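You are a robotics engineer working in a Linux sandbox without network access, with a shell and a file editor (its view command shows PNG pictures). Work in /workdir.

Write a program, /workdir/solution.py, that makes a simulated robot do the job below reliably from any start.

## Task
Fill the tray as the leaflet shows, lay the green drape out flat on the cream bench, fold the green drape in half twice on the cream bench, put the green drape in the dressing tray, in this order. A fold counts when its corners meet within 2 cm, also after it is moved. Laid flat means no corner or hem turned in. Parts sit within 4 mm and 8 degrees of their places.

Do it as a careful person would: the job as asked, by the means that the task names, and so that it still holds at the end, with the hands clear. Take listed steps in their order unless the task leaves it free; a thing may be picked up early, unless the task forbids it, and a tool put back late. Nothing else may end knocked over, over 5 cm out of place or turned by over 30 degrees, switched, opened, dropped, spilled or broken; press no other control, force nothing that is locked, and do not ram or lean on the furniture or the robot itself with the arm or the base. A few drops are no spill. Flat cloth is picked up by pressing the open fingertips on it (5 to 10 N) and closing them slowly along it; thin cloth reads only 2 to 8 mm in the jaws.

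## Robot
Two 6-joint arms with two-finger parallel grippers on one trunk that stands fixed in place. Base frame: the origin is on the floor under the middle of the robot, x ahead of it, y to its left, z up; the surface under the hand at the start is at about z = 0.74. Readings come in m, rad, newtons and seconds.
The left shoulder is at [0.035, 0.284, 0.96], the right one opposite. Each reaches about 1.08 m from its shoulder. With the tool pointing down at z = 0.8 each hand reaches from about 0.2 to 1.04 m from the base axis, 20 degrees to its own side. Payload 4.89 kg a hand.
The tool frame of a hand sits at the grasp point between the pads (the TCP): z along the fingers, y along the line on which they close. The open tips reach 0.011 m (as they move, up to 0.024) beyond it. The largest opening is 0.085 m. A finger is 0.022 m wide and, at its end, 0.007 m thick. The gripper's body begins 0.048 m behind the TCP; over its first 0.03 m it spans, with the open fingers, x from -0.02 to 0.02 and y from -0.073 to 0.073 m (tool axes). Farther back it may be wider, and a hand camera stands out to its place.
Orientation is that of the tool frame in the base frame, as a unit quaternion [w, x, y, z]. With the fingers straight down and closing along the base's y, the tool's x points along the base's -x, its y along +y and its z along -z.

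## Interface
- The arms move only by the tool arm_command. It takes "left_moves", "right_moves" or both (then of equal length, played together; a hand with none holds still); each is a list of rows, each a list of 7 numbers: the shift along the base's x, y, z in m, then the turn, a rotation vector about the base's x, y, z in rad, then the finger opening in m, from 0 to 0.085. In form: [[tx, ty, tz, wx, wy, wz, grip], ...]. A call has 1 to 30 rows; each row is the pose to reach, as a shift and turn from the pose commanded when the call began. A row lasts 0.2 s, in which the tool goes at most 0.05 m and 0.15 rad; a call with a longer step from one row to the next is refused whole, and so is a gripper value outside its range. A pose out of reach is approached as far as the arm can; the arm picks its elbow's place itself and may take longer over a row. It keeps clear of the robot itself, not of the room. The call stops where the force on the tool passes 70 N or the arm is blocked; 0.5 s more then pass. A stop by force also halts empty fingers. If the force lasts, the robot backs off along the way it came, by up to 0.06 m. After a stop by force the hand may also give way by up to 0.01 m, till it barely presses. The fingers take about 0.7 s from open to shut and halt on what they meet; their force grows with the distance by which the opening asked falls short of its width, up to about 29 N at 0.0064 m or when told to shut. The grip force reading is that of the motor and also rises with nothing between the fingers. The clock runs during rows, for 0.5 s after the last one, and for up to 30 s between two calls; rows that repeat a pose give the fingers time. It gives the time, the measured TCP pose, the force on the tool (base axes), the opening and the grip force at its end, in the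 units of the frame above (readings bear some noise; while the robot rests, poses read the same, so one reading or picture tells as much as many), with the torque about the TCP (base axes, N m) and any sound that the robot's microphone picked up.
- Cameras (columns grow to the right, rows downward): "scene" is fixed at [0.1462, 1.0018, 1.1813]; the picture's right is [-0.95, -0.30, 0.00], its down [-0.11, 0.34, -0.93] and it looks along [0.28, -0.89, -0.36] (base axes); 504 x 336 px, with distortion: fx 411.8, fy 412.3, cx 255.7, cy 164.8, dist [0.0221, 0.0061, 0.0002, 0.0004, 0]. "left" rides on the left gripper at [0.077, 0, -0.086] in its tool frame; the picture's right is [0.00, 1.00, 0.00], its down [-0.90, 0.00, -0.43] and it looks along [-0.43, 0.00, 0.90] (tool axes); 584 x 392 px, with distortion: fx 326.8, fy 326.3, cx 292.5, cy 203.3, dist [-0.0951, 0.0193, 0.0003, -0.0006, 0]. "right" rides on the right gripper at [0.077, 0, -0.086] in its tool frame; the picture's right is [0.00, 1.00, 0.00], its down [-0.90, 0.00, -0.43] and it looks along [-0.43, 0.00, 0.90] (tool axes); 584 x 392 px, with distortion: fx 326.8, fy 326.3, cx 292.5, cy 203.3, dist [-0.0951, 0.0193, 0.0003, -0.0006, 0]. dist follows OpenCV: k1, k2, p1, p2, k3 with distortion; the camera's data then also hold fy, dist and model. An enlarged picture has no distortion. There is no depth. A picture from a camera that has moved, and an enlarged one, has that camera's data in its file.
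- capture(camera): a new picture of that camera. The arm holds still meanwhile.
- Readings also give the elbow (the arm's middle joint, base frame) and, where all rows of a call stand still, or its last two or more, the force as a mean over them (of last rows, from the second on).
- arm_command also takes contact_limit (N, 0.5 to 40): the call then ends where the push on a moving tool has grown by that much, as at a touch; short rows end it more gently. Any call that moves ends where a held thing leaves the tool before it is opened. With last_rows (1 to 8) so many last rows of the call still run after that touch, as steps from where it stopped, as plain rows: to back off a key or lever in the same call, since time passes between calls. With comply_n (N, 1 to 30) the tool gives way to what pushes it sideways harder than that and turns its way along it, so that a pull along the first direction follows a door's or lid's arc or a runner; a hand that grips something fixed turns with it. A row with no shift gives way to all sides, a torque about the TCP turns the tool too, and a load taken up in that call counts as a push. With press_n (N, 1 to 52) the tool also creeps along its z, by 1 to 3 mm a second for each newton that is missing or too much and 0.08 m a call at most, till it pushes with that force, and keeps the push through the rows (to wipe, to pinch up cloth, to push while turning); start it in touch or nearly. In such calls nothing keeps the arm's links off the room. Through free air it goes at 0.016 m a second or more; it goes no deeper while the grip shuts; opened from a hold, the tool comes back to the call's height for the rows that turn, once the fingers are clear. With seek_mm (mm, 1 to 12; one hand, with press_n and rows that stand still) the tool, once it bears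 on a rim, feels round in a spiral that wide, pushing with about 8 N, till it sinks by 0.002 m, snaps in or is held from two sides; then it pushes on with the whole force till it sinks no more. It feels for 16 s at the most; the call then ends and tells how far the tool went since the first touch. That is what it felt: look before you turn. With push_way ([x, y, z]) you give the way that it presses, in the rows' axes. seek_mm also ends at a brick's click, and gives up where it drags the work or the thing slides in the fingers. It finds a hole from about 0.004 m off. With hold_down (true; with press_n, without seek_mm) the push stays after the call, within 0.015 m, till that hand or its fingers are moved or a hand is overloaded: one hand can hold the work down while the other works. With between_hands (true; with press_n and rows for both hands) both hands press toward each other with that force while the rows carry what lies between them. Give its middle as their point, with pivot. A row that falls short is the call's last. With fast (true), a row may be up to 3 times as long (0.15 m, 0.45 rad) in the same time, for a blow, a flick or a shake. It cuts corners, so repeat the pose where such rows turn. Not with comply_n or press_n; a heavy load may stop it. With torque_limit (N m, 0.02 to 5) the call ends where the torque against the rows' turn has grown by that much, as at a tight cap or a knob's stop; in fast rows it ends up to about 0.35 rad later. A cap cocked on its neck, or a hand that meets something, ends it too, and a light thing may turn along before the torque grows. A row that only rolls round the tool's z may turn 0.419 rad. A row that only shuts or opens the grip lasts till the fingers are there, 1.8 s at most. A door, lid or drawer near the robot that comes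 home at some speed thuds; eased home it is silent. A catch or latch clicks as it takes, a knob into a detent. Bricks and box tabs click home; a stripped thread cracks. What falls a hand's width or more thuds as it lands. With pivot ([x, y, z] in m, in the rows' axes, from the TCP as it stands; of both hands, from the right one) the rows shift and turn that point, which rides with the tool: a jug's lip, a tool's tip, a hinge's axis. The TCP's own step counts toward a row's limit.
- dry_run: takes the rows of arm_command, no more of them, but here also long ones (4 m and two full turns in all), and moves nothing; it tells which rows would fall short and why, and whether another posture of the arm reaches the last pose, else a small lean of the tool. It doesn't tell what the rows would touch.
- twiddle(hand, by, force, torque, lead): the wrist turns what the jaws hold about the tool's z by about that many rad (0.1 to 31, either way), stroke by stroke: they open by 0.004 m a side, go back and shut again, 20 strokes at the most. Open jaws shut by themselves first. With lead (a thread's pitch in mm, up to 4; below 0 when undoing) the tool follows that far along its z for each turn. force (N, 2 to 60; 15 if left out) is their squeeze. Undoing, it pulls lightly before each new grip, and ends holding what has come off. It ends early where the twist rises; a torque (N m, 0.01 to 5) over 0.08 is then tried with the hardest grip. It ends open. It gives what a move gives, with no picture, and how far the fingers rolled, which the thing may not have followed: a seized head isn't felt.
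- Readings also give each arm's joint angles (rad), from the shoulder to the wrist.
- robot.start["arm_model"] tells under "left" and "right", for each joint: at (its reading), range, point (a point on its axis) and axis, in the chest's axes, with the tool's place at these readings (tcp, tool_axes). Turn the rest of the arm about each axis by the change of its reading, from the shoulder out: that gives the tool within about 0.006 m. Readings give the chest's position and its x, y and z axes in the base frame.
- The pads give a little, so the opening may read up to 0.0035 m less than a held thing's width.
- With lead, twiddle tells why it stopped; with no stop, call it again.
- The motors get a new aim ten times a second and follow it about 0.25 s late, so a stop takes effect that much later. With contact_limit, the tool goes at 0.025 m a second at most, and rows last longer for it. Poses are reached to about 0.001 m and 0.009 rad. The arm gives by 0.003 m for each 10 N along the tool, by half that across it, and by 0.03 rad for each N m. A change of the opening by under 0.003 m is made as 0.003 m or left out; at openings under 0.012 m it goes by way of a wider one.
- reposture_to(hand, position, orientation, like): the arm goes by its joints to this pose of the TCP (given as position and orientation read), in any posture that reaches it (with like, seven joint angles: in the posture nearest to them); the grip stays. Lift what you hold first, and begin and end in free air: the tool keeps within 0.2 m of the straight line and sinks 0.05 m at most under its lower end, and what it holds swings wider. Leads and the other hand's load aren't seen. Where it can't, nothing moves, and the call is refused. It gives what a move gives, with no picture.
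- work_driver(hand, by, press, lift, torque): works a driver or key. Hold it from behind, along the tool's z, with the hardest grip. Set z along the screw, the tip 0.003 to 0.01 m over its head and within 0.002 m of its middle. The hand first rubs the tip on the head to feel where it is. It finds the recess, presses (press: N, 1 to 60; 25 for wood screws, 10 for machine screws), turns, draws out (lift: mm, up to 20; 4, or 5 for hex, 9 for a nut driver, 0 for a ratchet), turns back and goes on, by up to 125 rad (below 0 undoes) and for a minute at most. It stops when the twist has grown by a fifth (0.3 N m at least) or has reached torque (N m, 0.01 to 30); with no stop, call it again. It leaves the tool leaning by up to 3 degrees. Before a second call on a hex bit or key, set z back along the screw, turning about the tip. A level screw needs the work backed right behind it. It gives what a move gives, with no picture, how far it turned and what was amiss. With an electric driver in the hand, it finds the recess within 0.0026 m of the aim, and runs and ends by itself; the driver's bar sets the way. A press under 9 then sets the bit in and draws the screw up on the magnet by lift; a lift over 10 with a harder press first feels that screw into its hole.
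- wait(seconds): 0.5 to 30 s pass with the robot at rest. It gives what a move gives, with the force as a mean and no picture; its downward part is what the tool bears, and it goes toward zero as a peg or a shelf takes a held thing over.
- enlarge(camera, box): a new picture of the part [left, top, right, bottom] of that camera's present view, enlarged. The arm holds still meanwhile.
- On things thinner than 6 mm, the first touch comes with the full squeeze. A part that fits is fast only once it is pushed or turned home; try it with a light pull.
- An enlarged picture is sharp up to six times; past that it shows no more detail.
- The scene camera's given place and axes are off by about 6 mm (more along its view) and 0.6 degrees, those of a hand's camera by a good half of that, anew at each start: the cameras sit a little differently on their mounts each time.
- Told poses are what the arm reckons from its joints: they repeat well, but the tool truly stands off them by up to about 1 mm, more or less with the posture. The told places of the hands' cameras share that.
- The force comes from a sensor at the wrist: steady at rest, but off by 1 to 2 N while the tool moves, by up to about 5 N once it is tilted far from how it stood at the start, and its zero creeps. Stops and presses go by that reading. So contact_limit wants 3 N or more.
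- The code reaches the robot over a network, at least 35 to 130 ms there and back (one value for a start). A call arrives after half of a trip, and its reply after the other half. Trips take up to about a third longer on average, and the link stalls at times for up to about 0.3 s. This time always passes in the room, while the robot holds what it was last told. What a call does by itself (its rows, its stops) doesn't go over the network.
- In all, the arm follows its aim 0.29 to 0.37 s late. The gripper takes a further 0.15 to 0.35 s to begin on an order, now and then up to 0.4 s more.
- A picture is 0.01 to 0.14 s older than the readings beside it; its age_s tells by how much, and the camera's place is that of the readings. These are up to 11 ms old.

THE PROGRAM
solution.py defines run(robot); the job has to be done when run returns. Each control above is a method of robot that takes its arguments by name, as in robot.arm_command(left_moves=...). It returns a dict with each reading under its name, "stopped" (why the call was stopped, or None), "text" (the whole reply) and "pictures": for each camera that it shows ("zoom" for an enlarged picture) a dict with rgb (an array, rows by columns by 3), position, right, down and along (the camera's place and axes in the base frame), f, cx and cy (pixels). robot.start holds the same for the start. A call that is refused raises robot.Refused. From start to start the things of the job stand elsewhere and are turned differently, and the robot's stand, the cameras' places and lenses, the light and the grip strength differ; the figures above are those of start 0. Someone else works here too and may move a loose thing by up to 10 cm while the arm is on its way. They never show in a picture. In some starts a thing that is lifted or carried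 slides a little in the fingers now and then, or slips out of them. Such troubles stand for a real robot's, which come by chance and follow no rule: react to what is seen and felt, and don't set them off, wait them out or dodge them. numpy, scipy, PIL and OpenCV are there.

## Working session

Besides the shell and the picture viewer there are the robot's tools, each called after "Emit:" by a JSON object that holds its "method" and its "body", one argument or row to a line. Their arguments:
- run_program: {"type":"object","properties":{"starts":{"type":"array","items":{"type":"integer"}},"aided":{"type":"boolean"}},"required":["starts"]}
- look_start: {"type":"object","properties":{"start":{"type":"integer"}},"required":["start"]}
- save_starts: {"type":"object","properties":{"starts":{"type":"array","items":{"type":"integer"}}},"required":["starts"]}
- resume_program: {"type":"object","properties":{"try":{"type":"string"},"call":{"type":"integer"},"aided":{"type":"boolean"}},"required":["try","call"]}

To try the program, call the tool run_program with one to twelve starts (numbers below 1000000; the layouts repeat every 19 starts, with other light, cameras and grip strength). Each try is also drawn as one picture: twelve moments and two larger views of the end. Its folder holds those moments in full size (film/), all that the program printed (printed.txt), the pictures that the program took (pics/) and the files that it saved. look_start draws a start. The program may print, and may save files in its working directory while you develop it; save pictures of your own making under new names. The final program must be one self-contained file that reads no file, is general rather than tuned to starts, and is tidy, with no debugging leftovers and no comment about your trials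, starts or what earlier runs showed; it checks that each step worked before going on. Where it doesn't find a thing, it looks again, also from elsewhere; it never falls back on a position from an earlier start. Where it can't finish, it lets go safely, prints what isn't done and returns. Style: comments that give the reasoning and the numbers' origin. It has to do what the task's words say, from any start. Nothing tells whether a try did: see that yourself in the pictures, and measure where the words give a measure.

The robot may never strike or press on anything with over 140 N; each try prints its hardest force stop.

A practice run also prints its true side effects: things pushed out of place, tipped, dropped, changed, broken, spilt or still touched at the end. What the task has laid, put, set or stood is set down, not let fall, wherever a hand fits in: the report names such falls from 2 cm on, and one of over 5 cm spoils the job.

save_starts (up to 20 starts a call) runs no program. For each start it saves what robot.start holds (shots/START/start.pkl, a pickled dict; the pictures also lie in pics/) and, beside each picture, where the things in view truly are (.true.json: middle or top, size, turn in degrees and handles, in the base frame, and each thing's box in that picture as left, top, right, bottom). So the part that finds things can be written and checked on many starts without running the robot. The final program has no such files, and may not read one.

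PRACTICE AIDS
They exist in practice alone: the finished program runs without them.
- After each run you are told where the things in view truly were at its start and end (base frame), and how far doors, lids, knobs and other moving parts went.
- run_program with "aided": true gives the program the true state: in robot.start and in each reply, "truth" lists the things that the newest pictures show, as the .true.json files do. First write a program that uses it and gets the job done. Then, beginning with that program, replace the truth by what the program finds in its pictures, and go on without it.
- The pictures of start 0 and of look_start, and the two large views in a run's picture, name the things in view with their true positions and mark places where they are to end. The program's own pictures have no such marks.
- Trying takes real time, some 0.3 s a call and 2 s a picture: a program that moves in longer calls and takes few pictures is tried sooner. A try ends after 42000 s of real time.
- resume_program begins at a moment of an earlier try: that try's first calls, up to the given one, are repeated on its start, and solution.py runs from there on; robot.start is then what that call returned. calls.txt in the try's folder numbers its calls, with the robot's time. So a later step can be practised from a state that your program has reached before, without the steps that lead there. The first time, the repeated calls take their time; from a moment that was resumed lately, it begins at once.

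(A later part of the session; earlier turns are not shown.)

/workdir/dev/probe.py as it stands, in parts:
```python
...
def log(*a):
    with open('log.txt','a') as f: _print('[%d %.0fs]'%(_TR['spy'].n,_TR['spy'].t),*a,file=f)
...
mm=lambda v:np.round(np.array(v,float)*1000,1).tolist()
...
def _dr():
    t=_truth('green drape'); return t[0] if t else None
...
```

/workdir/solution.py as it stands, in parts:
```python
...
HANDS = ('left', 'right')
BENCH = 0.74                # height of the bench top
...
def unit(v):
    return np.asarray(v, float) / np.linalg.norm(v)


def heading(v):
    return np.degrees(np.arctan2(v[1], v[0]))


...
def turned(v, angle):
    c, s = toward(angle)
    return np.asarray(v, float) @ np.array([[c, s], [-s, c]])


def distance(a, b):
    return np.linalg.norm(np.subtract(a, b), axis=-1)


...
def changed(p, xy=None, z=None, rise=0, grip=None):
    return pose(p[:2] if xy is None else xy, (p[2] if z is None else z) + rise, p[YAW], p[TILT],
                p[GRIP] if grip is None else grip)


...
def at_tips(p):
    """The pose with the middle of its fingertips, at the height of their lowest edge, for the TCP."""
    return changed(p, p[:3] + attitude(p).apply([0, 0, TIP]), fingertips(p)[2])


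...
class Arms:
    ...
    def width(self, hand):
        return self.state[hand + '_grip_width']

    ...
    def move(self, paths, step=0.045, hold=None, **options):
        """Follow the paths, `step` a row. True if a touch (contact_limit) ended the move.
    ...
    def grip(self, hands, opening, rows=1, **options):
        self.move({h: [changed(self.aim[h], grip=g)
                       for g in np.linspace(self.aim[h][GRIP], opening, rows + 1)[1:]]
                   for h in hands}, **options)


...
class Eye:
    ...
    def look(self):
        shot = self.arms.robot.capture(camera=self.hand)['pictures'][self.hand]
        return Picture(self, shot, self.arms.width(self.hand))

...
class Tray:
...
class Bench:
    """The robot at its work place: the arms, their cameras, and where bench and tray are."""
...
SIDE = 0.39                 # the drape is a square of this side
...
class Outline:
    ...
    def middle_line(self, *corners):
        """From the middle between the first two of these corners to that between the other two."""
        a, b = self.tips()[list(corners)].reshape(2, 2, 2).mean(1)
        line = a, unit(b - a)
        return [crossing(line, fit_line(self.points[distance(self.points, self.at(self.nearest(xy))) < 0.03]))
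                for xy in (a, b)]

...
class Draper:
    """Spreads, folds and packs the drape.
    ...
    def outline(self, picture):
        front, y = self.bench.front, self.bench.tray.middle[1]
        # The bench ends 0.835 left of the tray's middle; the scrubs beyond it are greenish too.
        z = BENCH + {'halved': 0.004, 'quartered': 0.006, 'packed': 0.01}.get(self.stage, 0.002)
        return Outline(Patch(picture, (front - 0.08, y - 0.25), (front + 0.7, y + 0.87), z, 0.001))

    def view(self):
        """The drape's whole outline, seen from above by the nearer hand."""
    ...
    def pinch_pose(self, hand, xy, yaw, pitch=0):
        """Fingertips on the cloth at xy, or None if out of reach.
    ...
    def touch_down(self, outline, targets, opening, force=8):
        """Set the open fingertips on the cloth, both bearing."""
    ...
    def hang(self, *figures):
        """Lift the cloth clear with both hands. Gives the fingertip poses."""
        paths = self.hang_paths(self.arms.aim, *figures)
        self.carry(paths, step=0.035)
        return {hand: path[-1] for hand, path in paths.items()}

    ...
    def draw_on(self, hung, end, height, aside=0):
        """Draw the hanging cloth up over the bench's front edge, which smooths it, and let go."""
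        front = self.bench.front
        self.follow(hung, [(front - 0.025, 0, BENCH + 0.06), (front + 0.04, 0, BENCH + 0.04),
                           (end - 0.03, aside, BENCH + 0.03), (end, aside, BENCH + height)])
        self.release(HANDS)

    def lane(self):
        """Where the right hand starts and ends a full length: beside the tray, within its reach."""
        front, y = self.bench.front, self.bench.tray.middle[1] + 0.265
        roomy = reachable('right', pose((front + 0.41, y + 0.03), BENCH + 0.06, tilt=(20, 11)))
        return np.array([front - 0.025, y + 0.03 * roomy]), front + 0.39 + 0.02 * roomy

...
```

View /workdir/out/a.png

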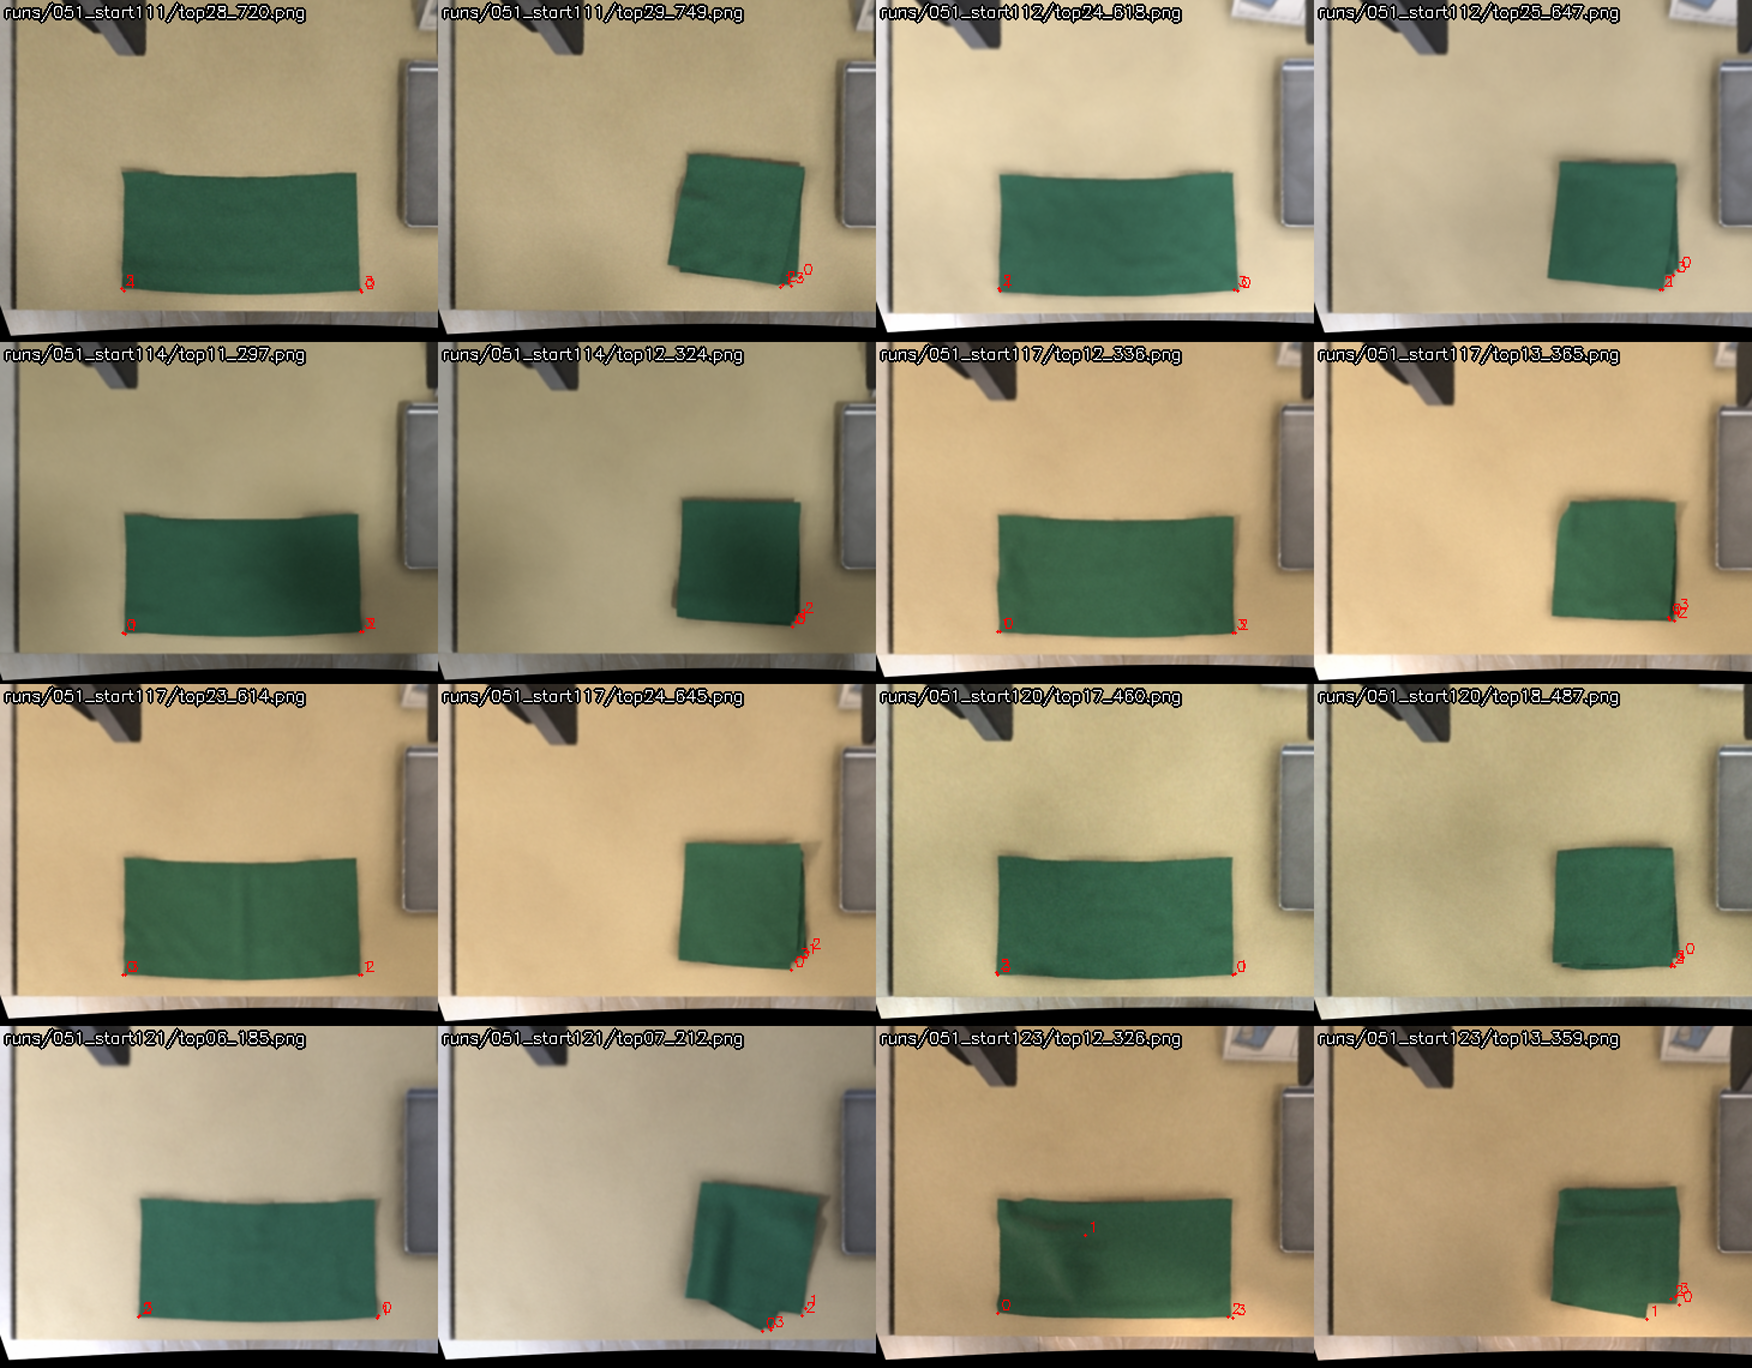

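```bash
cd /workdir; cat > dev/x_steps.py <<'E'


def _snap(d,tag):
    S=_TR.setdefault('snap',[]); a=d.arms; ims=[]
    for h in ('right','left'):
        cx=int(a.robot.start['pictures'][h]['cx']) if 'pictures' in a.robot.start and h in a.robot.start['pictures'] else 292
        if h=='right' or P.get('both'): ims.append(cv2.resize(a.robot.enlarge(camera=h,box=[cx-90,175,cx+90,295])['pictures']['zoom']['rgb'][:,:,::-1],(360,240),interpolation=cv2.INTER_AREA)[::-1,::-1])
    d.bench.eyes['right'].look(); c=np.array(_dr()['own_corners'])
    if 'order' not in _TR:
        o=np.argsort(-c[:,1]); _TR['order']=sorted(o[:2],key=lambda i:-c[i,2])+sorted(o[2:],key=lambda i:c[i,2]); _TR['c0']=c[_TR['order']]
        y=at_tips(a.aim['right'])[1]; log('STEP aim-T %.1f aim-B %.1f'%(1000*(y-_TR['c0'][[0,3],1].mean()),1000*(y-_TR['c0'][[1,2],1].mean())))
    up=np.round((c[_TR['order']]-_TR['c0'])[:,1]*[-1e3,-1e3,1e3,1e3]).astype(int).tolist()
    txt='%s %s %s'%(tag,[mm(a.width(h)) for h in HANDS],up); log('STEP',txt,'tips',[round(1000*(at_tips(a.aim[h])[2]-BENCH),1) for h in HANDS])
    im=np.vstack(ims).astype(float); im=np.clip(im*110/max(np.percentile(im[...,1],70),1),0,255).astype(np.uint8).copy(); cv2.putText(im,txt,(3,14),0,.42,(0,255,255)); S.append(im)
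    T=S+[S[0]*0]*(-len(S)%5); cv2.imwrite('steps.png',np.vstack([np.hstack(T[i:i+5]) for i in range(0,len(T),5)]))
def _run(robot):
    bench = Bench(robot)
    bench.tray=Tray(np.array([0.7252,-0.2243]),-0.71); bench.front=0.449
    bench.eyes['left'].mount=np.r_[np.radians([-0.12,-0.17,-0.03]),np.array([2.0,-1.3,-0.3])/1000]
    d = Draper(bench); d.stage='halved'; a=d.arms; aim=a.aim; d.still_there=lambda *k:True
    log('STEP',P); outline=d.view()
    near, far = outline.middle_line(0, 3, 1, 2); along=unit(far-near)
    near=near+P['aim']*turned(along,90); far=far+P.get('aim2',0)*turned(along,90)
    T={'left':d.pinch_pose('left',far-P.get('il',.016)*along,heading(along),-12),'right':d.pinch_pose('right',near+P.get('ir',.016)*along,heading(along),12)}
    for st in P['steps'].split():
        k,v=st[0],[float(x)/1000 for x in st[1:].rstrip('!').split(',') if x]
        if k=='d': d.touch_down(outline,T,v[0],v[1]*1000)
        if k=='c': a.grip(HANDS,v[0],rows=int(v[1]*1000),**d.press)
        if k=='s': a.grip(HANDS,0)
        if k=='u': a.move({h:[changed(aim[h],rise=v[0])] for h in HANDS},step=v[1])
        if k=='o': a.grip(HANDS,v[0],rows=int(v[1]*1000))
        if k=='p': d.press['press_n']=v[0]*1000; a.move({h:[aim[h]]*int(v[1]*1000) for h in HANDS},**d.press)
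        if k=='h': _TR['hung']=d.hang(d.lane()[0],SIDE/2)
        if k=='l': d.draw_on(_TR['hung'],bench.front+.22,.014)
        if k in 'hl':
            [bench.eyes[h].look() for h in HANDS if not (h=='right' and _dr())]; c=np.array(_dr()['own_corners'])[_TR['order']]
            log('STEP',k,[mm(a.width(h)) for h in HANDS],np.round((c-c[0])[1:,[2,1] if k=='h' else [0,1]]*1000).astype(int).tolist(),'D',int(1000*max(distance(p,q) for p in c for q in c)))
        elif st.endswith('!'): _snap(d,st[:-1])
E
cat > dev/xs.sh <<'E'
#!/bin/bash
cd /workdir; (cat src/*.py; echo "P=$1"; cat dev/probe.py ${2:-dev/x_steps.py}) > solution.py; python3 -c "import ast;ast.parse(open('solution.py').read())"
E
chmod +x dev/xs.sh; dev/xs.sh "dict(aim=.0015,both=1,steps='d34,10! c12,5! c0,3 s! u6,2! o48,3! p10,5! c24,5! c0,6 s! u10,2! u30,6!')"
```

```text
(no output)
```

Emit:
{"method": "resume_program", "body": {
  "try": "032_start89",
  "call": 282,
  "aided": true
}}

```text
start 89: the program ran to its end; ended at 582 s after 57 calls; force stops 0; side effects: drape is still touched; picture: runs/052_start89/film.png
truly, at the start (base frame, m): steel gallipot middle [0.59, 0.136, 0.76], turned -71.0 degrees; steel gallipot middle [0.524, -0.213, 0.76], turned -111.0 degrees; small iodine vial middle [0.541, -0.072, 0.779], turned 180.0 degrees; small spirit vial middle [0.606, -0.468, 0.779], turned 3.0 degrees; capped suture tube middle [0.52, -0.414, 0.778], turned 144.0 degrees; green drape middle [0.741, 0.296, 0.759], its own corners [[0.703, 0.31, 0.741], [0.649, 0.202, 0.741], [0.809, 0.31, 0.741], [0.792, 0.441, 0.741]], 25% lying open; cream bench top [0.823, 0.021, 0.74], turned -90.0 degrees; dressing tray top [0.723, -0.164, 0.744], turned -90.0 degrees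; dressing tray middle [0.723, -0.224, 0.751], turned -90.0 degrees
truly, at the end (base frame, m): steel gallipot middle [0.714, -0.336, 0.764], turned -74.0 degrees; steel gallipot middle [0.634, -0.336, 0.764], turned -110.0 degrees; small iodine vial middle [0.805, -0.329, 0.783], turned 180.0 degrees; small spirit vial middle [0.805, -0.389, 0.783], turned -58.0 degrees; capped suture tube middle [0.676, -0.396, 0.782], turned 144.0 degrees; green drape middle [0.574, 0.246, 0.751], its own corners [[0.479, 0.414, 0.741], [0.472, 0.396, 0.742], [0.483, 0.088, 0.741], [0.495, 0.074, 0.741]], 42% lying open; cream bench top [0.823, 0.021, 0.74], turned -90.0 degrees; dressing tray top [0.723, -0.164, 0.744], turned -90.0 degrees
```

```bash
cd /workdir; d=$(ls -d runs/* | tail -1); grep -E "STEP|Error|END" $d/log.txt | cut -c1-150; cp $d/steps.png out/a.png
```

```text
[0 0s] STEP {'aim': 0.0015, 'both': 1, 'steps': 'd34,10! c12,5! c0,3 s! u6,2! o48,3! p10,5! c24,5! c0,6 s! u10,2! u30,6!'}
[19 553s] STEP aim-T 3.8 aim-B 0.3
[19 553s] STEP d34,10 [34.8, 34.0] [0, 0, 0, 0] tips [np.float64(1.0), np.float64(2.2)]
[23 555s] STEP c12,5 [11.6, 12.8] [10, 10, 10, 20] tips [np.float64(2.2), np.float64(3.2)]
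[28 563s] STEP s [4.0, 2.7] [13, 11, 10, 25] tips [np.float64(1.9), np.float64(3.2)]
[32 565s] STEP u6,2 [4.0, 2.7] [13, 11, 10, 25] tips [np.float64(3.2), np.float64(4.0)]
[36 567s] STEP o48,3 [48.0, 48.4] [5, 1, 7, 22] tips [np.float64(3.2), np.float64(3.9)]
[40 569s] STEP p10,5 [48.4, 49.2] [6, 1, 6, 21] tips [np.float64(-0.7), np.float64(0.3)]
[44 572s] STEP c24,5 [23.6, 24.0] [18, 11, 16, 31] tips [np.float64(1.8), np.float64(2.9)]
[49 578s] STEP s [3.6, 4.4] [32, 19, 21, 37] tips [np.float64(2.2), np.float64(3.2)]
[53 580s] STEP u10,2 [3.6, 4.4] [32, 20, 21, 37] tips [np.float64(8.2), np.float64(7.7)]
[57 582s] STEP u30,6 [3.6, 4.0] [41, 28, 28, 44] tips [np.float64(38.2), np.float64(37.7)]
[57 582s] END t 582.0 real 2869
```

View /workdir/out/a.png

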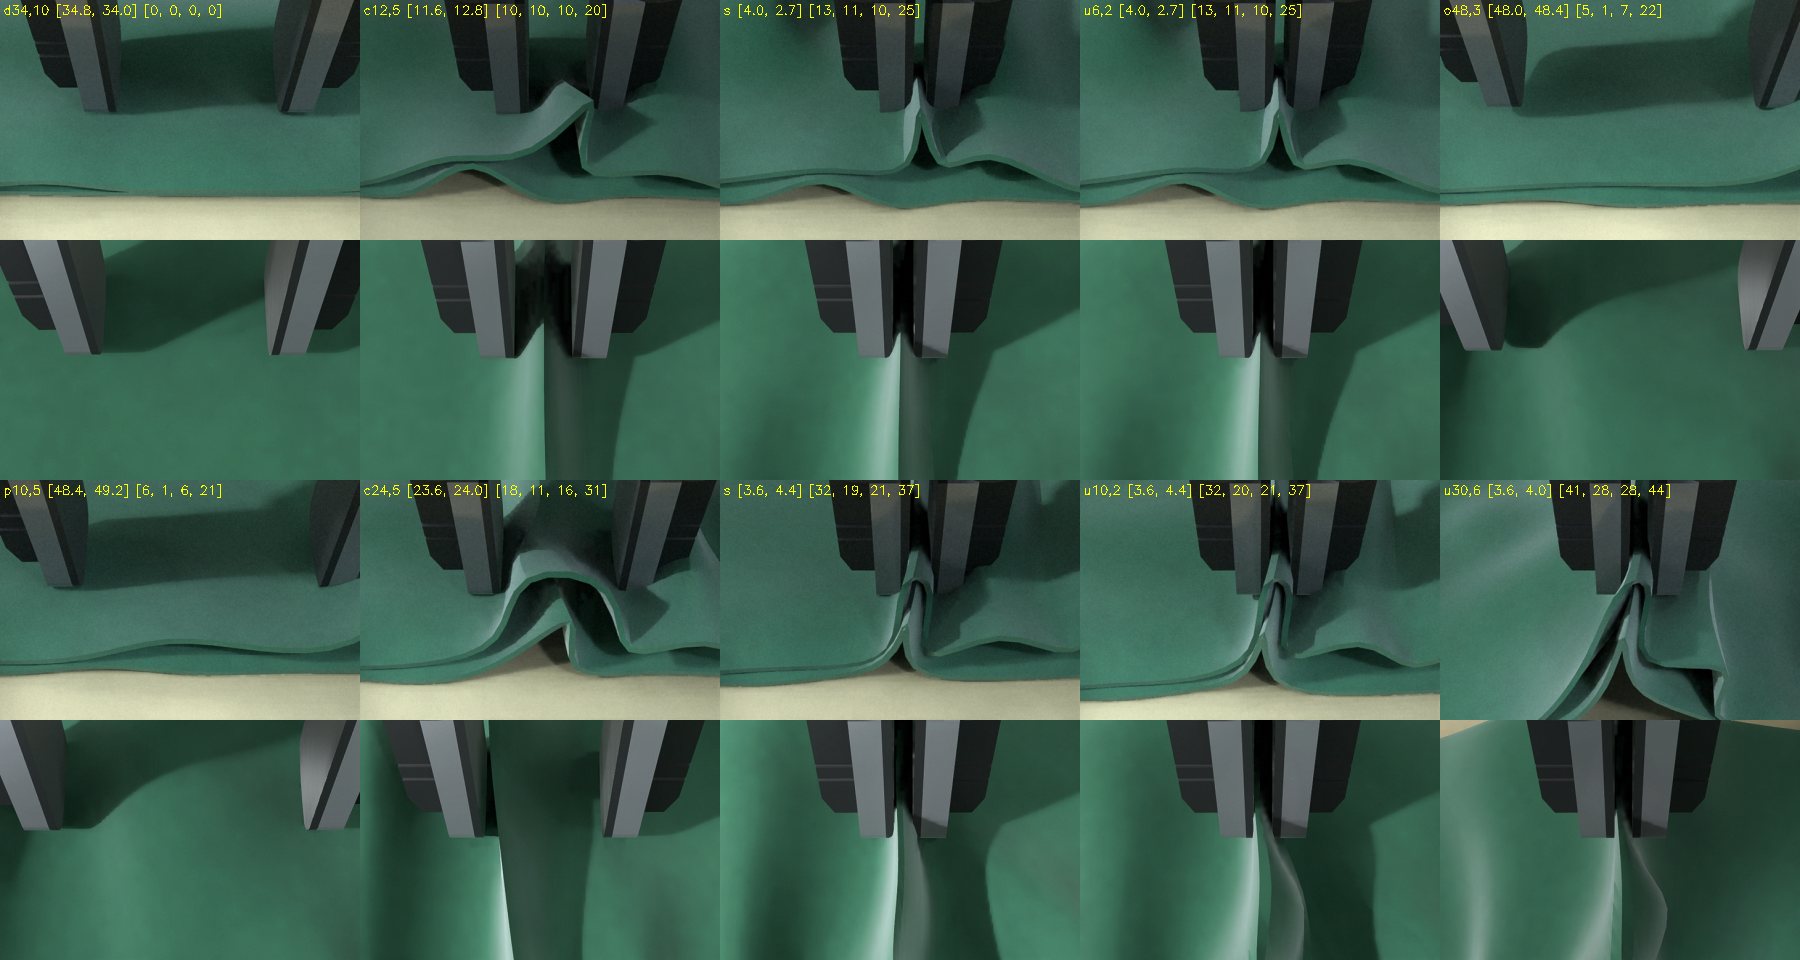

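```bash
cd /workdir; wc -l src/*.py; cat src/10_core.py
```

```text
  396 src/10_core.py
   93 src/20_parts.py
  167 src/30_fill.py
  155 src/40_outline.py
  470 src/50_drape.py
   23 src/90_run.py
 1304 total
"""Fill the dressing tray, spread the green drape, fold it twice and put it in the tray.

Everything is found with the two hand cameras; the scene camera stands too far off.
Lengths are in metres, angles in degrees, places in the robot's base frame.
"""
import re
from collections import namedtuple

import cv2
import numpy as np
from scipy.ndimage import gaussian_filter1d, maximum_filter1d
from scipy.optimize import least_squares
from scipy.spatial.transform import Rotation

HANDS = ('left', 'right')
BENCH = 0.74                # height of the bench top
OPEN = 0.085                # widest opening of the fingers
TIP = 0.023                 # the nearly shut fingertips reach this far beyond the TCP
HALF_FINGER = 0.011
CAMERA = np.array([0.077, 0, -0.086])       # a hand camera's place in the tool frame


class Snag(Exception):
    """A step did not go as planned: look again and try anew."""


class GiveUp(Exception):
    """The job cannot be finished."""


# ---------------------------------------------------------------- geometry

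def unit(v):
    return np.asarray(v, float) / np.linalg.norm(v)


def heading(v):
    return np.degrees(np.arctan2(v[1], v[0]))


def toward(angle):
    return np.array([np.cos(np.radians(angle)), np.sin(np.radians(angle))])


def turned(v, angle):
    c, s = toward(angle)
    return np.asarray(v, float) @ np.array([[c, s], [-s, c]])


def distance(a, b):
    return np.linalg.norm(np.subtract(a, b), axis=-1)


def wrapped(angle):
    return (angle + 180) % 360 - 180


def off_segment(points, a, b):
    """How far points lie from the stretch between a and b."""
    along = np.clip((points - a) @ (b - a) / max((b - a) @ (b - a), 1e-9), 0, 1)
    return distance(points, a + np.multiply.outer(along, b - a))


# A pose is [x, y, z, yaw, tilt x, tilt y, opening]. At yaw 0 the fingers close along y and
# the camera is on the robot's side; the tilt is the way in which the fingertips lean.
# Blending these numbers never turns the wrist the long way round, past its stop.
YAW, TILT, GRIP = 3, slice(4, 6), 6
FINGERS_DOWN = Rotation.from_quat([0, 1, 0, 0])


def pose(xy, z, yaw=0, tilt=(0, 0), grip=0):
    return np.array([xy[0], xy[1], z, yaw, tilt[0], tilt[1], grip], float)


def changed(p, xy=None, z=None, rise=0, grip=None):
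    return pose(p[:2] if xy is None else xy, (p[2] if z is None else z) + rise, p[YAW], p[TILT],
                p[GRIP] if grip is None else grip)


def attitude(p):
    lean = Rotation.from_rotvec(np.radians([p[5], -p[4], 0]))
    return lean * Rotation.from_euler('z', p[YAW], degrees=True) * FINGERS_DOWN


# From the arm model: each arm's first axis, 0.242 from the TCP back to the wrist, and the
# wrist's two offsets. Upper arm and forearm span 0.817; 0.80 keeps the elbow a little bent.
ARM_BASE = {'left': np.array([0.06, 0.42, 0.96]), 'right': np.array([0.06, -0.42, 0.96])}


def reachable(hand, p, spare=0):
    fingers = attitude(p).apply([0, 0, 1])
    wrist = p[:3] - 0.242 * fingers - ARM_BASE[hand]
    aside = np.degrees(np.arcsin(min(1, 0.134 / np.hypot(*wrist[:2]))))
    normal = np.append(toward(heading(wrist) + 90 + (aside if hand == 'left' else -aside)), 0)
    span = wrist + 0.1 * unit(np.cross(normal, fingers))
    return np.linalg.norm(span - normal * (span @ normal)) < 0.80 - spare


def leaned(hand, p):
    """The pose, with the fingers leaning outward as far as the reach demands."""
    outward = unit(p[:2] - ARM_BASE[hand][:2])
    for lean in range(0, 71, 2):
        q = pose(p, p[2], p[YAW], p[TILT] + lean * outward, p[GRIP])
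        if reachable(hand, q):
            return q
    raise Snag(f'{np.round(p[:3], 2)} is out of reach of the {hand} hand')


def fingertips(p):
    """Where the fingertips meet a level top: from 10 degrees of pitch on, with one edge only."""
    axes = attitude(p)
    edge = np.clip(-axes.apply([1, 0, 0])[2] / np.sin(np.radians(10)), -1, 1)
    return p[:3] + axes.apply([edge * HALF_FINGER, 0, TIP])


def by_tips(p):
    """The pose that has its fingertips where p has its TCP."""
    q = p.copy()
    q[:3] += p[:3] - fingertips(p)
    return q


def tilted_about(p, tilt, point):
    """The pose with that much more tilt, turned about a point given in the tool frame."""
    q = p.copy()
    q[TILT] += tilt
    q[:3] += attitude(p).apply(point) - attitude(q).apply(point)
    return q


def at_tips(p):
    """The pose with the middle of its fingertips, at the height of their lowest edge, for the TCP."""
    return changed(p, p[:3] + attitude(p).apply([0, 0, TIP]), fingertips(p)[2])


def tips_at(hand, p):
    """The reverse, leaning as far as the reach demands, and with the wrist clear of the trunk."""
    p = p.copy()
    p[4] = min(p[4], np.degrees((p[0] - 0.335) / 0.265))
    p[TILT] = leaned(hand, 2 * p - at_tips(p))[TILT]
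    return 2 * p - at_tips(p)


# ---------------------------------------------------------------- the arms

class Arms:
    """Moves the hands through absolute poses and keeps the latest readings."""

    def __init__(self, robot):
        self.robot = robot
        self.state = robot.start
        self.aim = {hand: self.measured(hand) for hand in HANDS}

    def width(self, hand):
        return self.state[hand + '_grip_width']

    def load(self, hand):
        return np.array([self.state[hand + '_ft_force'], self.state[hand + '_ft_torque']])

    def measured(self, hand):
        w, *vector = self.state[hand + '_orientation']
        axes = Rotation.from_quat([*vector, w])
        fingers = axes.apply([0, 0, 1])
        tilt = np.degrees(np.arccos(np.clip(-fingers[2], -1, 1))) * toward(heading(fingers))
        upright = (attitude(pose((0, 0), 0, 0, tilt)) * FINGERS_DOWN.inv()).inv() * axes
        place = self.state[hand + '_position']
        return pose(place, place[2], heading(upright.apply([-1, 0, 0])), tilt,
                    min(OPEN, self.width(hand)))

    def _rows(self, paths, step, turn=0.14):
        """Cut the legs of the paths, which run in step, into rows that the robot accepts."""
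        legs = np.array([[self.aim[h]] + [leaned(h, p) for p in paths[h]] for h in paths])
        rows = []
        for a, b in zip(legs.swapaxes(0, 1), legs.swapaxes(0, 1)[1:]):
            swing = np.radians(np.linalg.norm((b - a)[:, YAW:GRIP], axis=1).max())
            count = max(distance(a[:, :3], b[:, :3]).max() / step, swing / turn, 1)
            rows += list(np.linspace(a, b, int(np.ceil(count - 1e-6)) + 1)[1:])
        return np.array(rows)

    def _relative(self, hands, rows):
        moves = {}
        for i, hand in enumerate(hands):
            now = self.aim[hand]
            moves[hand + '_moves'] = [
                [*(p[:3] - now[:3]).tolist(),
                 *(attitude(p) * attitude(now).inv()).as_rotvec().tolist(),
                 float(np.clip(p[GRIP], 0, OPEN))] for p in rows[:, i]]
        return moves

    def can(self, paths):
        """Whether the arms can follow these paths without meeting a stop or each other."""
        try:
            rows = self._rows(paths, step=0.3, turn=0.8)
            return 'short' not in self.robot.dry_run(**self._relative(paths, rows))['text']
        except (Snag, self.robot.Refused):
            return False

    def move(self, paths, step=0.045, hold=None, **options):
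        """Follow the paths, `step` a row. True if a touch (contact_limit) ended the move.

        `hold` is the least opening that still means that the load is in the fingers."""
        rows = self._rows(paths, step)
        while len(rows):
            part, rows = rows[:30], rows[30:]
            self.state = self.robot.arm_command(**self._relative(paths, part), **options)
            stop = self.state['stopped']
            short = re.search(r'out of reach.*?row (\d+)', self.state['text'])
            for i, hand in enumerate(paths):
                self.aim[hand] = part[int(short[1]) - 1 if short else -1, i].copy()
                if not short:
                    self._settle(hand, bool(stop) or 'press_n' in options)
            if short:
                self._step_back(paths)
                raise Snag('an arm cannot get there')
            if hold is not None and min(map(self.width, paths)) < hold:
                raise Snag('the load slipped out of the fingers')
            if stop and 'left the tool' in stop:
                # Cloth that settles in the jaws is taken for a lost load: carry on from there.
                done = int(re.search(r'row (\d+)', stop)[1])
                rest = np.concatenate([part[min(done, len(part) - 1):], rows])
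                rows = self._rows({h: rest[:, i] for i, h in enumerate(paths)}, 0.045)
            elif stop and 'as much as was asked' in stop:
                return True
            elif stop and 'seek_mm' not in options:
                raise Snag('the arm was stopped: ' + stop)
        return False

    def _settle(self, hand, interrupted):
        """After a stop or a press the robot aims at where it is, not at the last row."""
        aim, real = self.aim[hand], self.measured(hand)
        if interrupted or distance(aim[:3], real[:3]) > 0.0015:
            aim[:3] = real[:3]
        if (attitude(aim) * attitude(real).inv()).magnitude() > 0.012:
            aim[:GRIP] = real[:GRIP]

    def _step_back(self, hands):
        """Bring an aim that is out of reach back to where the hand is."""
        back = np.array([[changed(self.measured(h), grip=self.aim[h][GRIP]) for h in hands]])
        self.state = self.robot.arm_command(**self._relative(hands, back), fast=True)
        self.aim.update(zip(hands, back[0]))

    def go(self, hand, *poses, **options):
        return self.move({hand: poses}, **options)

    def rise(self, hands, height, **options):
        """Straight up to at least that height."""
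        low = [h for h in hands if self.aim[h][2] < height - 0.002]
        if low:
            self.move({h: [changed(self.aim[h], z=height)] for h in low}, **options)

    def grip(self, hands, opening, rows=1, **options):
        self.move({h: [changed(self.aim[h], grip=g)
                       for g in np.linspace(self.aim[h][GRIP], opening, rows + 1)[1:]]
                   for h in hands}, **options)


# ---------------------------------------------------------------- the cameras

class Patch:
    """A picture laid onto a level plane; its first axis runs along x, its second along y."""

    def __init__(self, picture, low, high, z, pixel):
        self.low, self.pixel = np.asarray(low, float), pixel
        axes = [np.arange(a, b, pixel) for a, b in zip(low, high)]
        self.xy = np.stack(np.meshgrid(*axes, indexing='ij'), -1)
        where = picture.pixels(self.xy, z).astype(np.float32)
        self.rgb = cv2.remap(picture.rgb, where, None, cv2.INTER_LINEAR)
        self.seen = cv2.remap(picture.clear, where, None, cv2.INTER_NEAREST) > 0
        # Red and blue against green, as logarithms: shade leaves them nearly as they are, and
        # taking away the bench's own values removes the colour cast. The 4 tames dark noise.
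        logs = np.log(self.rgb + 4)
        self.tint = logs[..., ::2] - logs[..., 1:2] - picture.eye.bench_tint

    def index(self, xy):
        return tuple(np.clip(np.int32(np.round((xy - self.low) / self.pixel)), 0,
                             np.subtract(self.seen.shape, 1)).T)

    def like(self, colour):
        """1 where the colour (tint, and its spread) is seen, falling to 0 elsewhere."""
        tint, spread = colour
        return np.exp(-np.sum(((self.tint - tint) / spread) ** 4, -1)) * self.seen

    def outlines(self, mask):
        """The borders of a mask's blobs, largest first, each running anticlockwise."""
        found, _ = cv2.findContours(mask.astype(np.uint8), cv2.RETR_EXTERNAL, cv2.CHAIN_APPROX_NONE)
        found = sorted(found, key=cv2.contourArea, reverse=True)
        return [self.low + c[:, 0, ::-1] * self.pixel for c in found]


class Picture:
    def __init__(self, eye, shot, opening):
        self.eye, self.shot = eye, shot
        self.rgb = cv2.GaussianBlur(shot['rgb'].astype(np.float32), (0, 0), 0.6)
        # Blank out the robot's own fingers, a little generously. These are the columns
        # (from the middle) and rows of one finger; its tip moves 2.65 px for each mm of opening.
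        self.clear = np.ones(self.rgb.shape[:2], np.uint8)
        inner = 1325 * opening - 8
        finger = np.array([[inner, 246], [inner + 50, 246], [inner + 125, 325], [320, 345],
                           [320, 400], [inner + 15, 400], [inner, 320]])
        for side in (-1, 1):
            cv2.fillPoly(self.clear, [np.int32(finger * [side, 1] + [shot['cx'], 0])], 0)

    def place(self, mount=None):
        """The camera's true place and axes, given its error (turn, shift) on the mount."""
        mount = self.eye.mount if mount is None else mount
        axes = np.array([self.shot[k] for k in ('right', 'down', 'along')], float)
        return (self.shot['position'] + mount[3:] @ axes,
                Rotation.from_rotvec(mount[:3]).as_matrix() @ axes)

    def pixels(self, xy, z, mount=None):
        origin, axes = self.place(mount)
        local = (xy - origin[:2]) @ axes[:, :2].T + (z - origin[2]) * axes[:, 2]
        x, y = np.clip(np.moveaxis(local[..., :2] / np.maximum(local[..., 2:], 1e-3), -1, 0), -2, 2)
        k1, k2, p1, p2, k3 = self.shot['dist']
        r2 = x * x + y * y
        radial = 1 + r2 * (k1 + r2 * (k2 + r2 * k3))
        u = x * radial + 2 * p1 * x * y + p2 * (r2 + 2 * x * x)
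        v = y * radial + 2 * p2 * x * y + p1 * (r2 + 2 * y * y)
        return np.stack([self.shot['f'] * u + self.shot['cx'],
                         self.shot['fy'] * v + self.shot['cy']], -1)

    def around(self, xy, half, z, pixel):
        return Patch(self, np.subtract(xy, half), np.add(xy, half), z, pixel)


class Eye:
    """A hand's camera, with what has been learnt of its mount and its colour cast."""

    def __init__(self, arms, hand):
        self.arms, self.hand = arms, hand
        self.mount = np.zeros(6)
        self.bench_tint = np.zeros(2)

    def look(self):
        shot = self.arms.robot.capture(camera=self.hand)['pictures'][self.hand]
        return Picture(self, shot, self.arms.width(self.hand))

    def look_from(self, xy, z, yaw=0, pitch=0):
        """Take the camera to that place, with the fingers open, and look."""
        p = pose(xy, z, yaw, pitch * toward(yaw), OPEN)
        p[:3] -= attitude(p).apply(CAMERA)
        self.arms.go(self.hand, p)
        return self.look()

    def learn_cast(self, picture):
        """The bench fills a good third of the space where it can stand, and is the yellowest there."""
        self.bench_tint = np.zeros(2)
        patch = Patch(picture, (0.56, -0.47), (1.0, 0.5), BENCH, 0.005)
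        tint = patch.tint[patch.seen]
        yellow = tint[:, 0] - tint[:, 1]
        self.bench_tint = np.median(tint[np.abs(yellow - np.percentile(yellow, 85)) < 0.08], 0)

    def learn_mount(self, sightings, pattern, z):
        """Fit the mount to a rigid pattern that was seen from several sides.

        Each sighting is (picture, indices into the pattern, where they seemed to be).
        Gives the pattern's place and turn."""
        seen = [(pic, pattern[which], pic.pixels(xy, z)) for pic, which, xy in sightings]
        # The mount is off by about 0.35 degrees and 3.5 mm; a sighting by 0.3 px.
        doubt = np.array([0.006] * 3 + [0.0035] * 3 + [1, 1, 45])
        first = np.r_[np.zeros(6), np.mean(sightings[0][2] - seen[0][1], 0), 0]

        def misfit(v):
            errors = [pic.pixels(v[6:8] + turned(points, v[8]), z, v[:6]) - at
                      for pic, points, at in seen]
            return np.r_[np.concatenate(errors).ravel() / 0.3, (v - first) / doubt]

        fit = least_squares(misfit, first, x_scale=doubt, loss='soft_l1', f_scale=2)
        self.mount = fit.x[:6]
        return fit.x[6:8], fit.x[8]


def band_pass(image, fine, coarse):
    image = image.astype(np.float32)
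    return cv2.GaussianBlur(image, (0, 0), fine) - cv2.GaussianBlur(image, (0, 0), coarse)


def match_round(picture, guess, z, radius, depth, leeway, feature, hollow=False):
    """Find an upright cylinder, or a hole, whose top is at height z, to a fraction of a mm.

    Its outline as seen from this camera is matched to the edges of feature(patch).
    Gives its centre and the step that the feature makes across the outline."""
    pixel, half = 0.0003, radius + 0.014
    origin, _ = picture.place()
    grid = picture.around(guess, half, z, pixel).xy
    discs = []
    for below in np.linspace(0, depth, 6):
        shrink = (origin[2] - z) / (origin[2] - z + below)
        discs.append(distance(grid, origin[:2] + (guess - origin[:2]) * shrink) < radius * shrink)
    # A hole shows its wall, and its floor where top and bottom overlap; a solid shows its side.
    shape = discs[0] * (0.4 + 0.6 * discs[-1]) if hollow else np.any(discs, 0)
    kernel = band_pass(shape, 2, 6)
    patch = picture.around(guess, half + leeway, z, pixel)
    score = cv2.matchTemplate(feature(patch).astype(np.float32), kernel, cv2.TM_CCORR)
    best = np.unravel_index(score.argmax(), score.shape)
    return patch.xy[best] + half, score.max() / np.sum(kernel * shape)
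```

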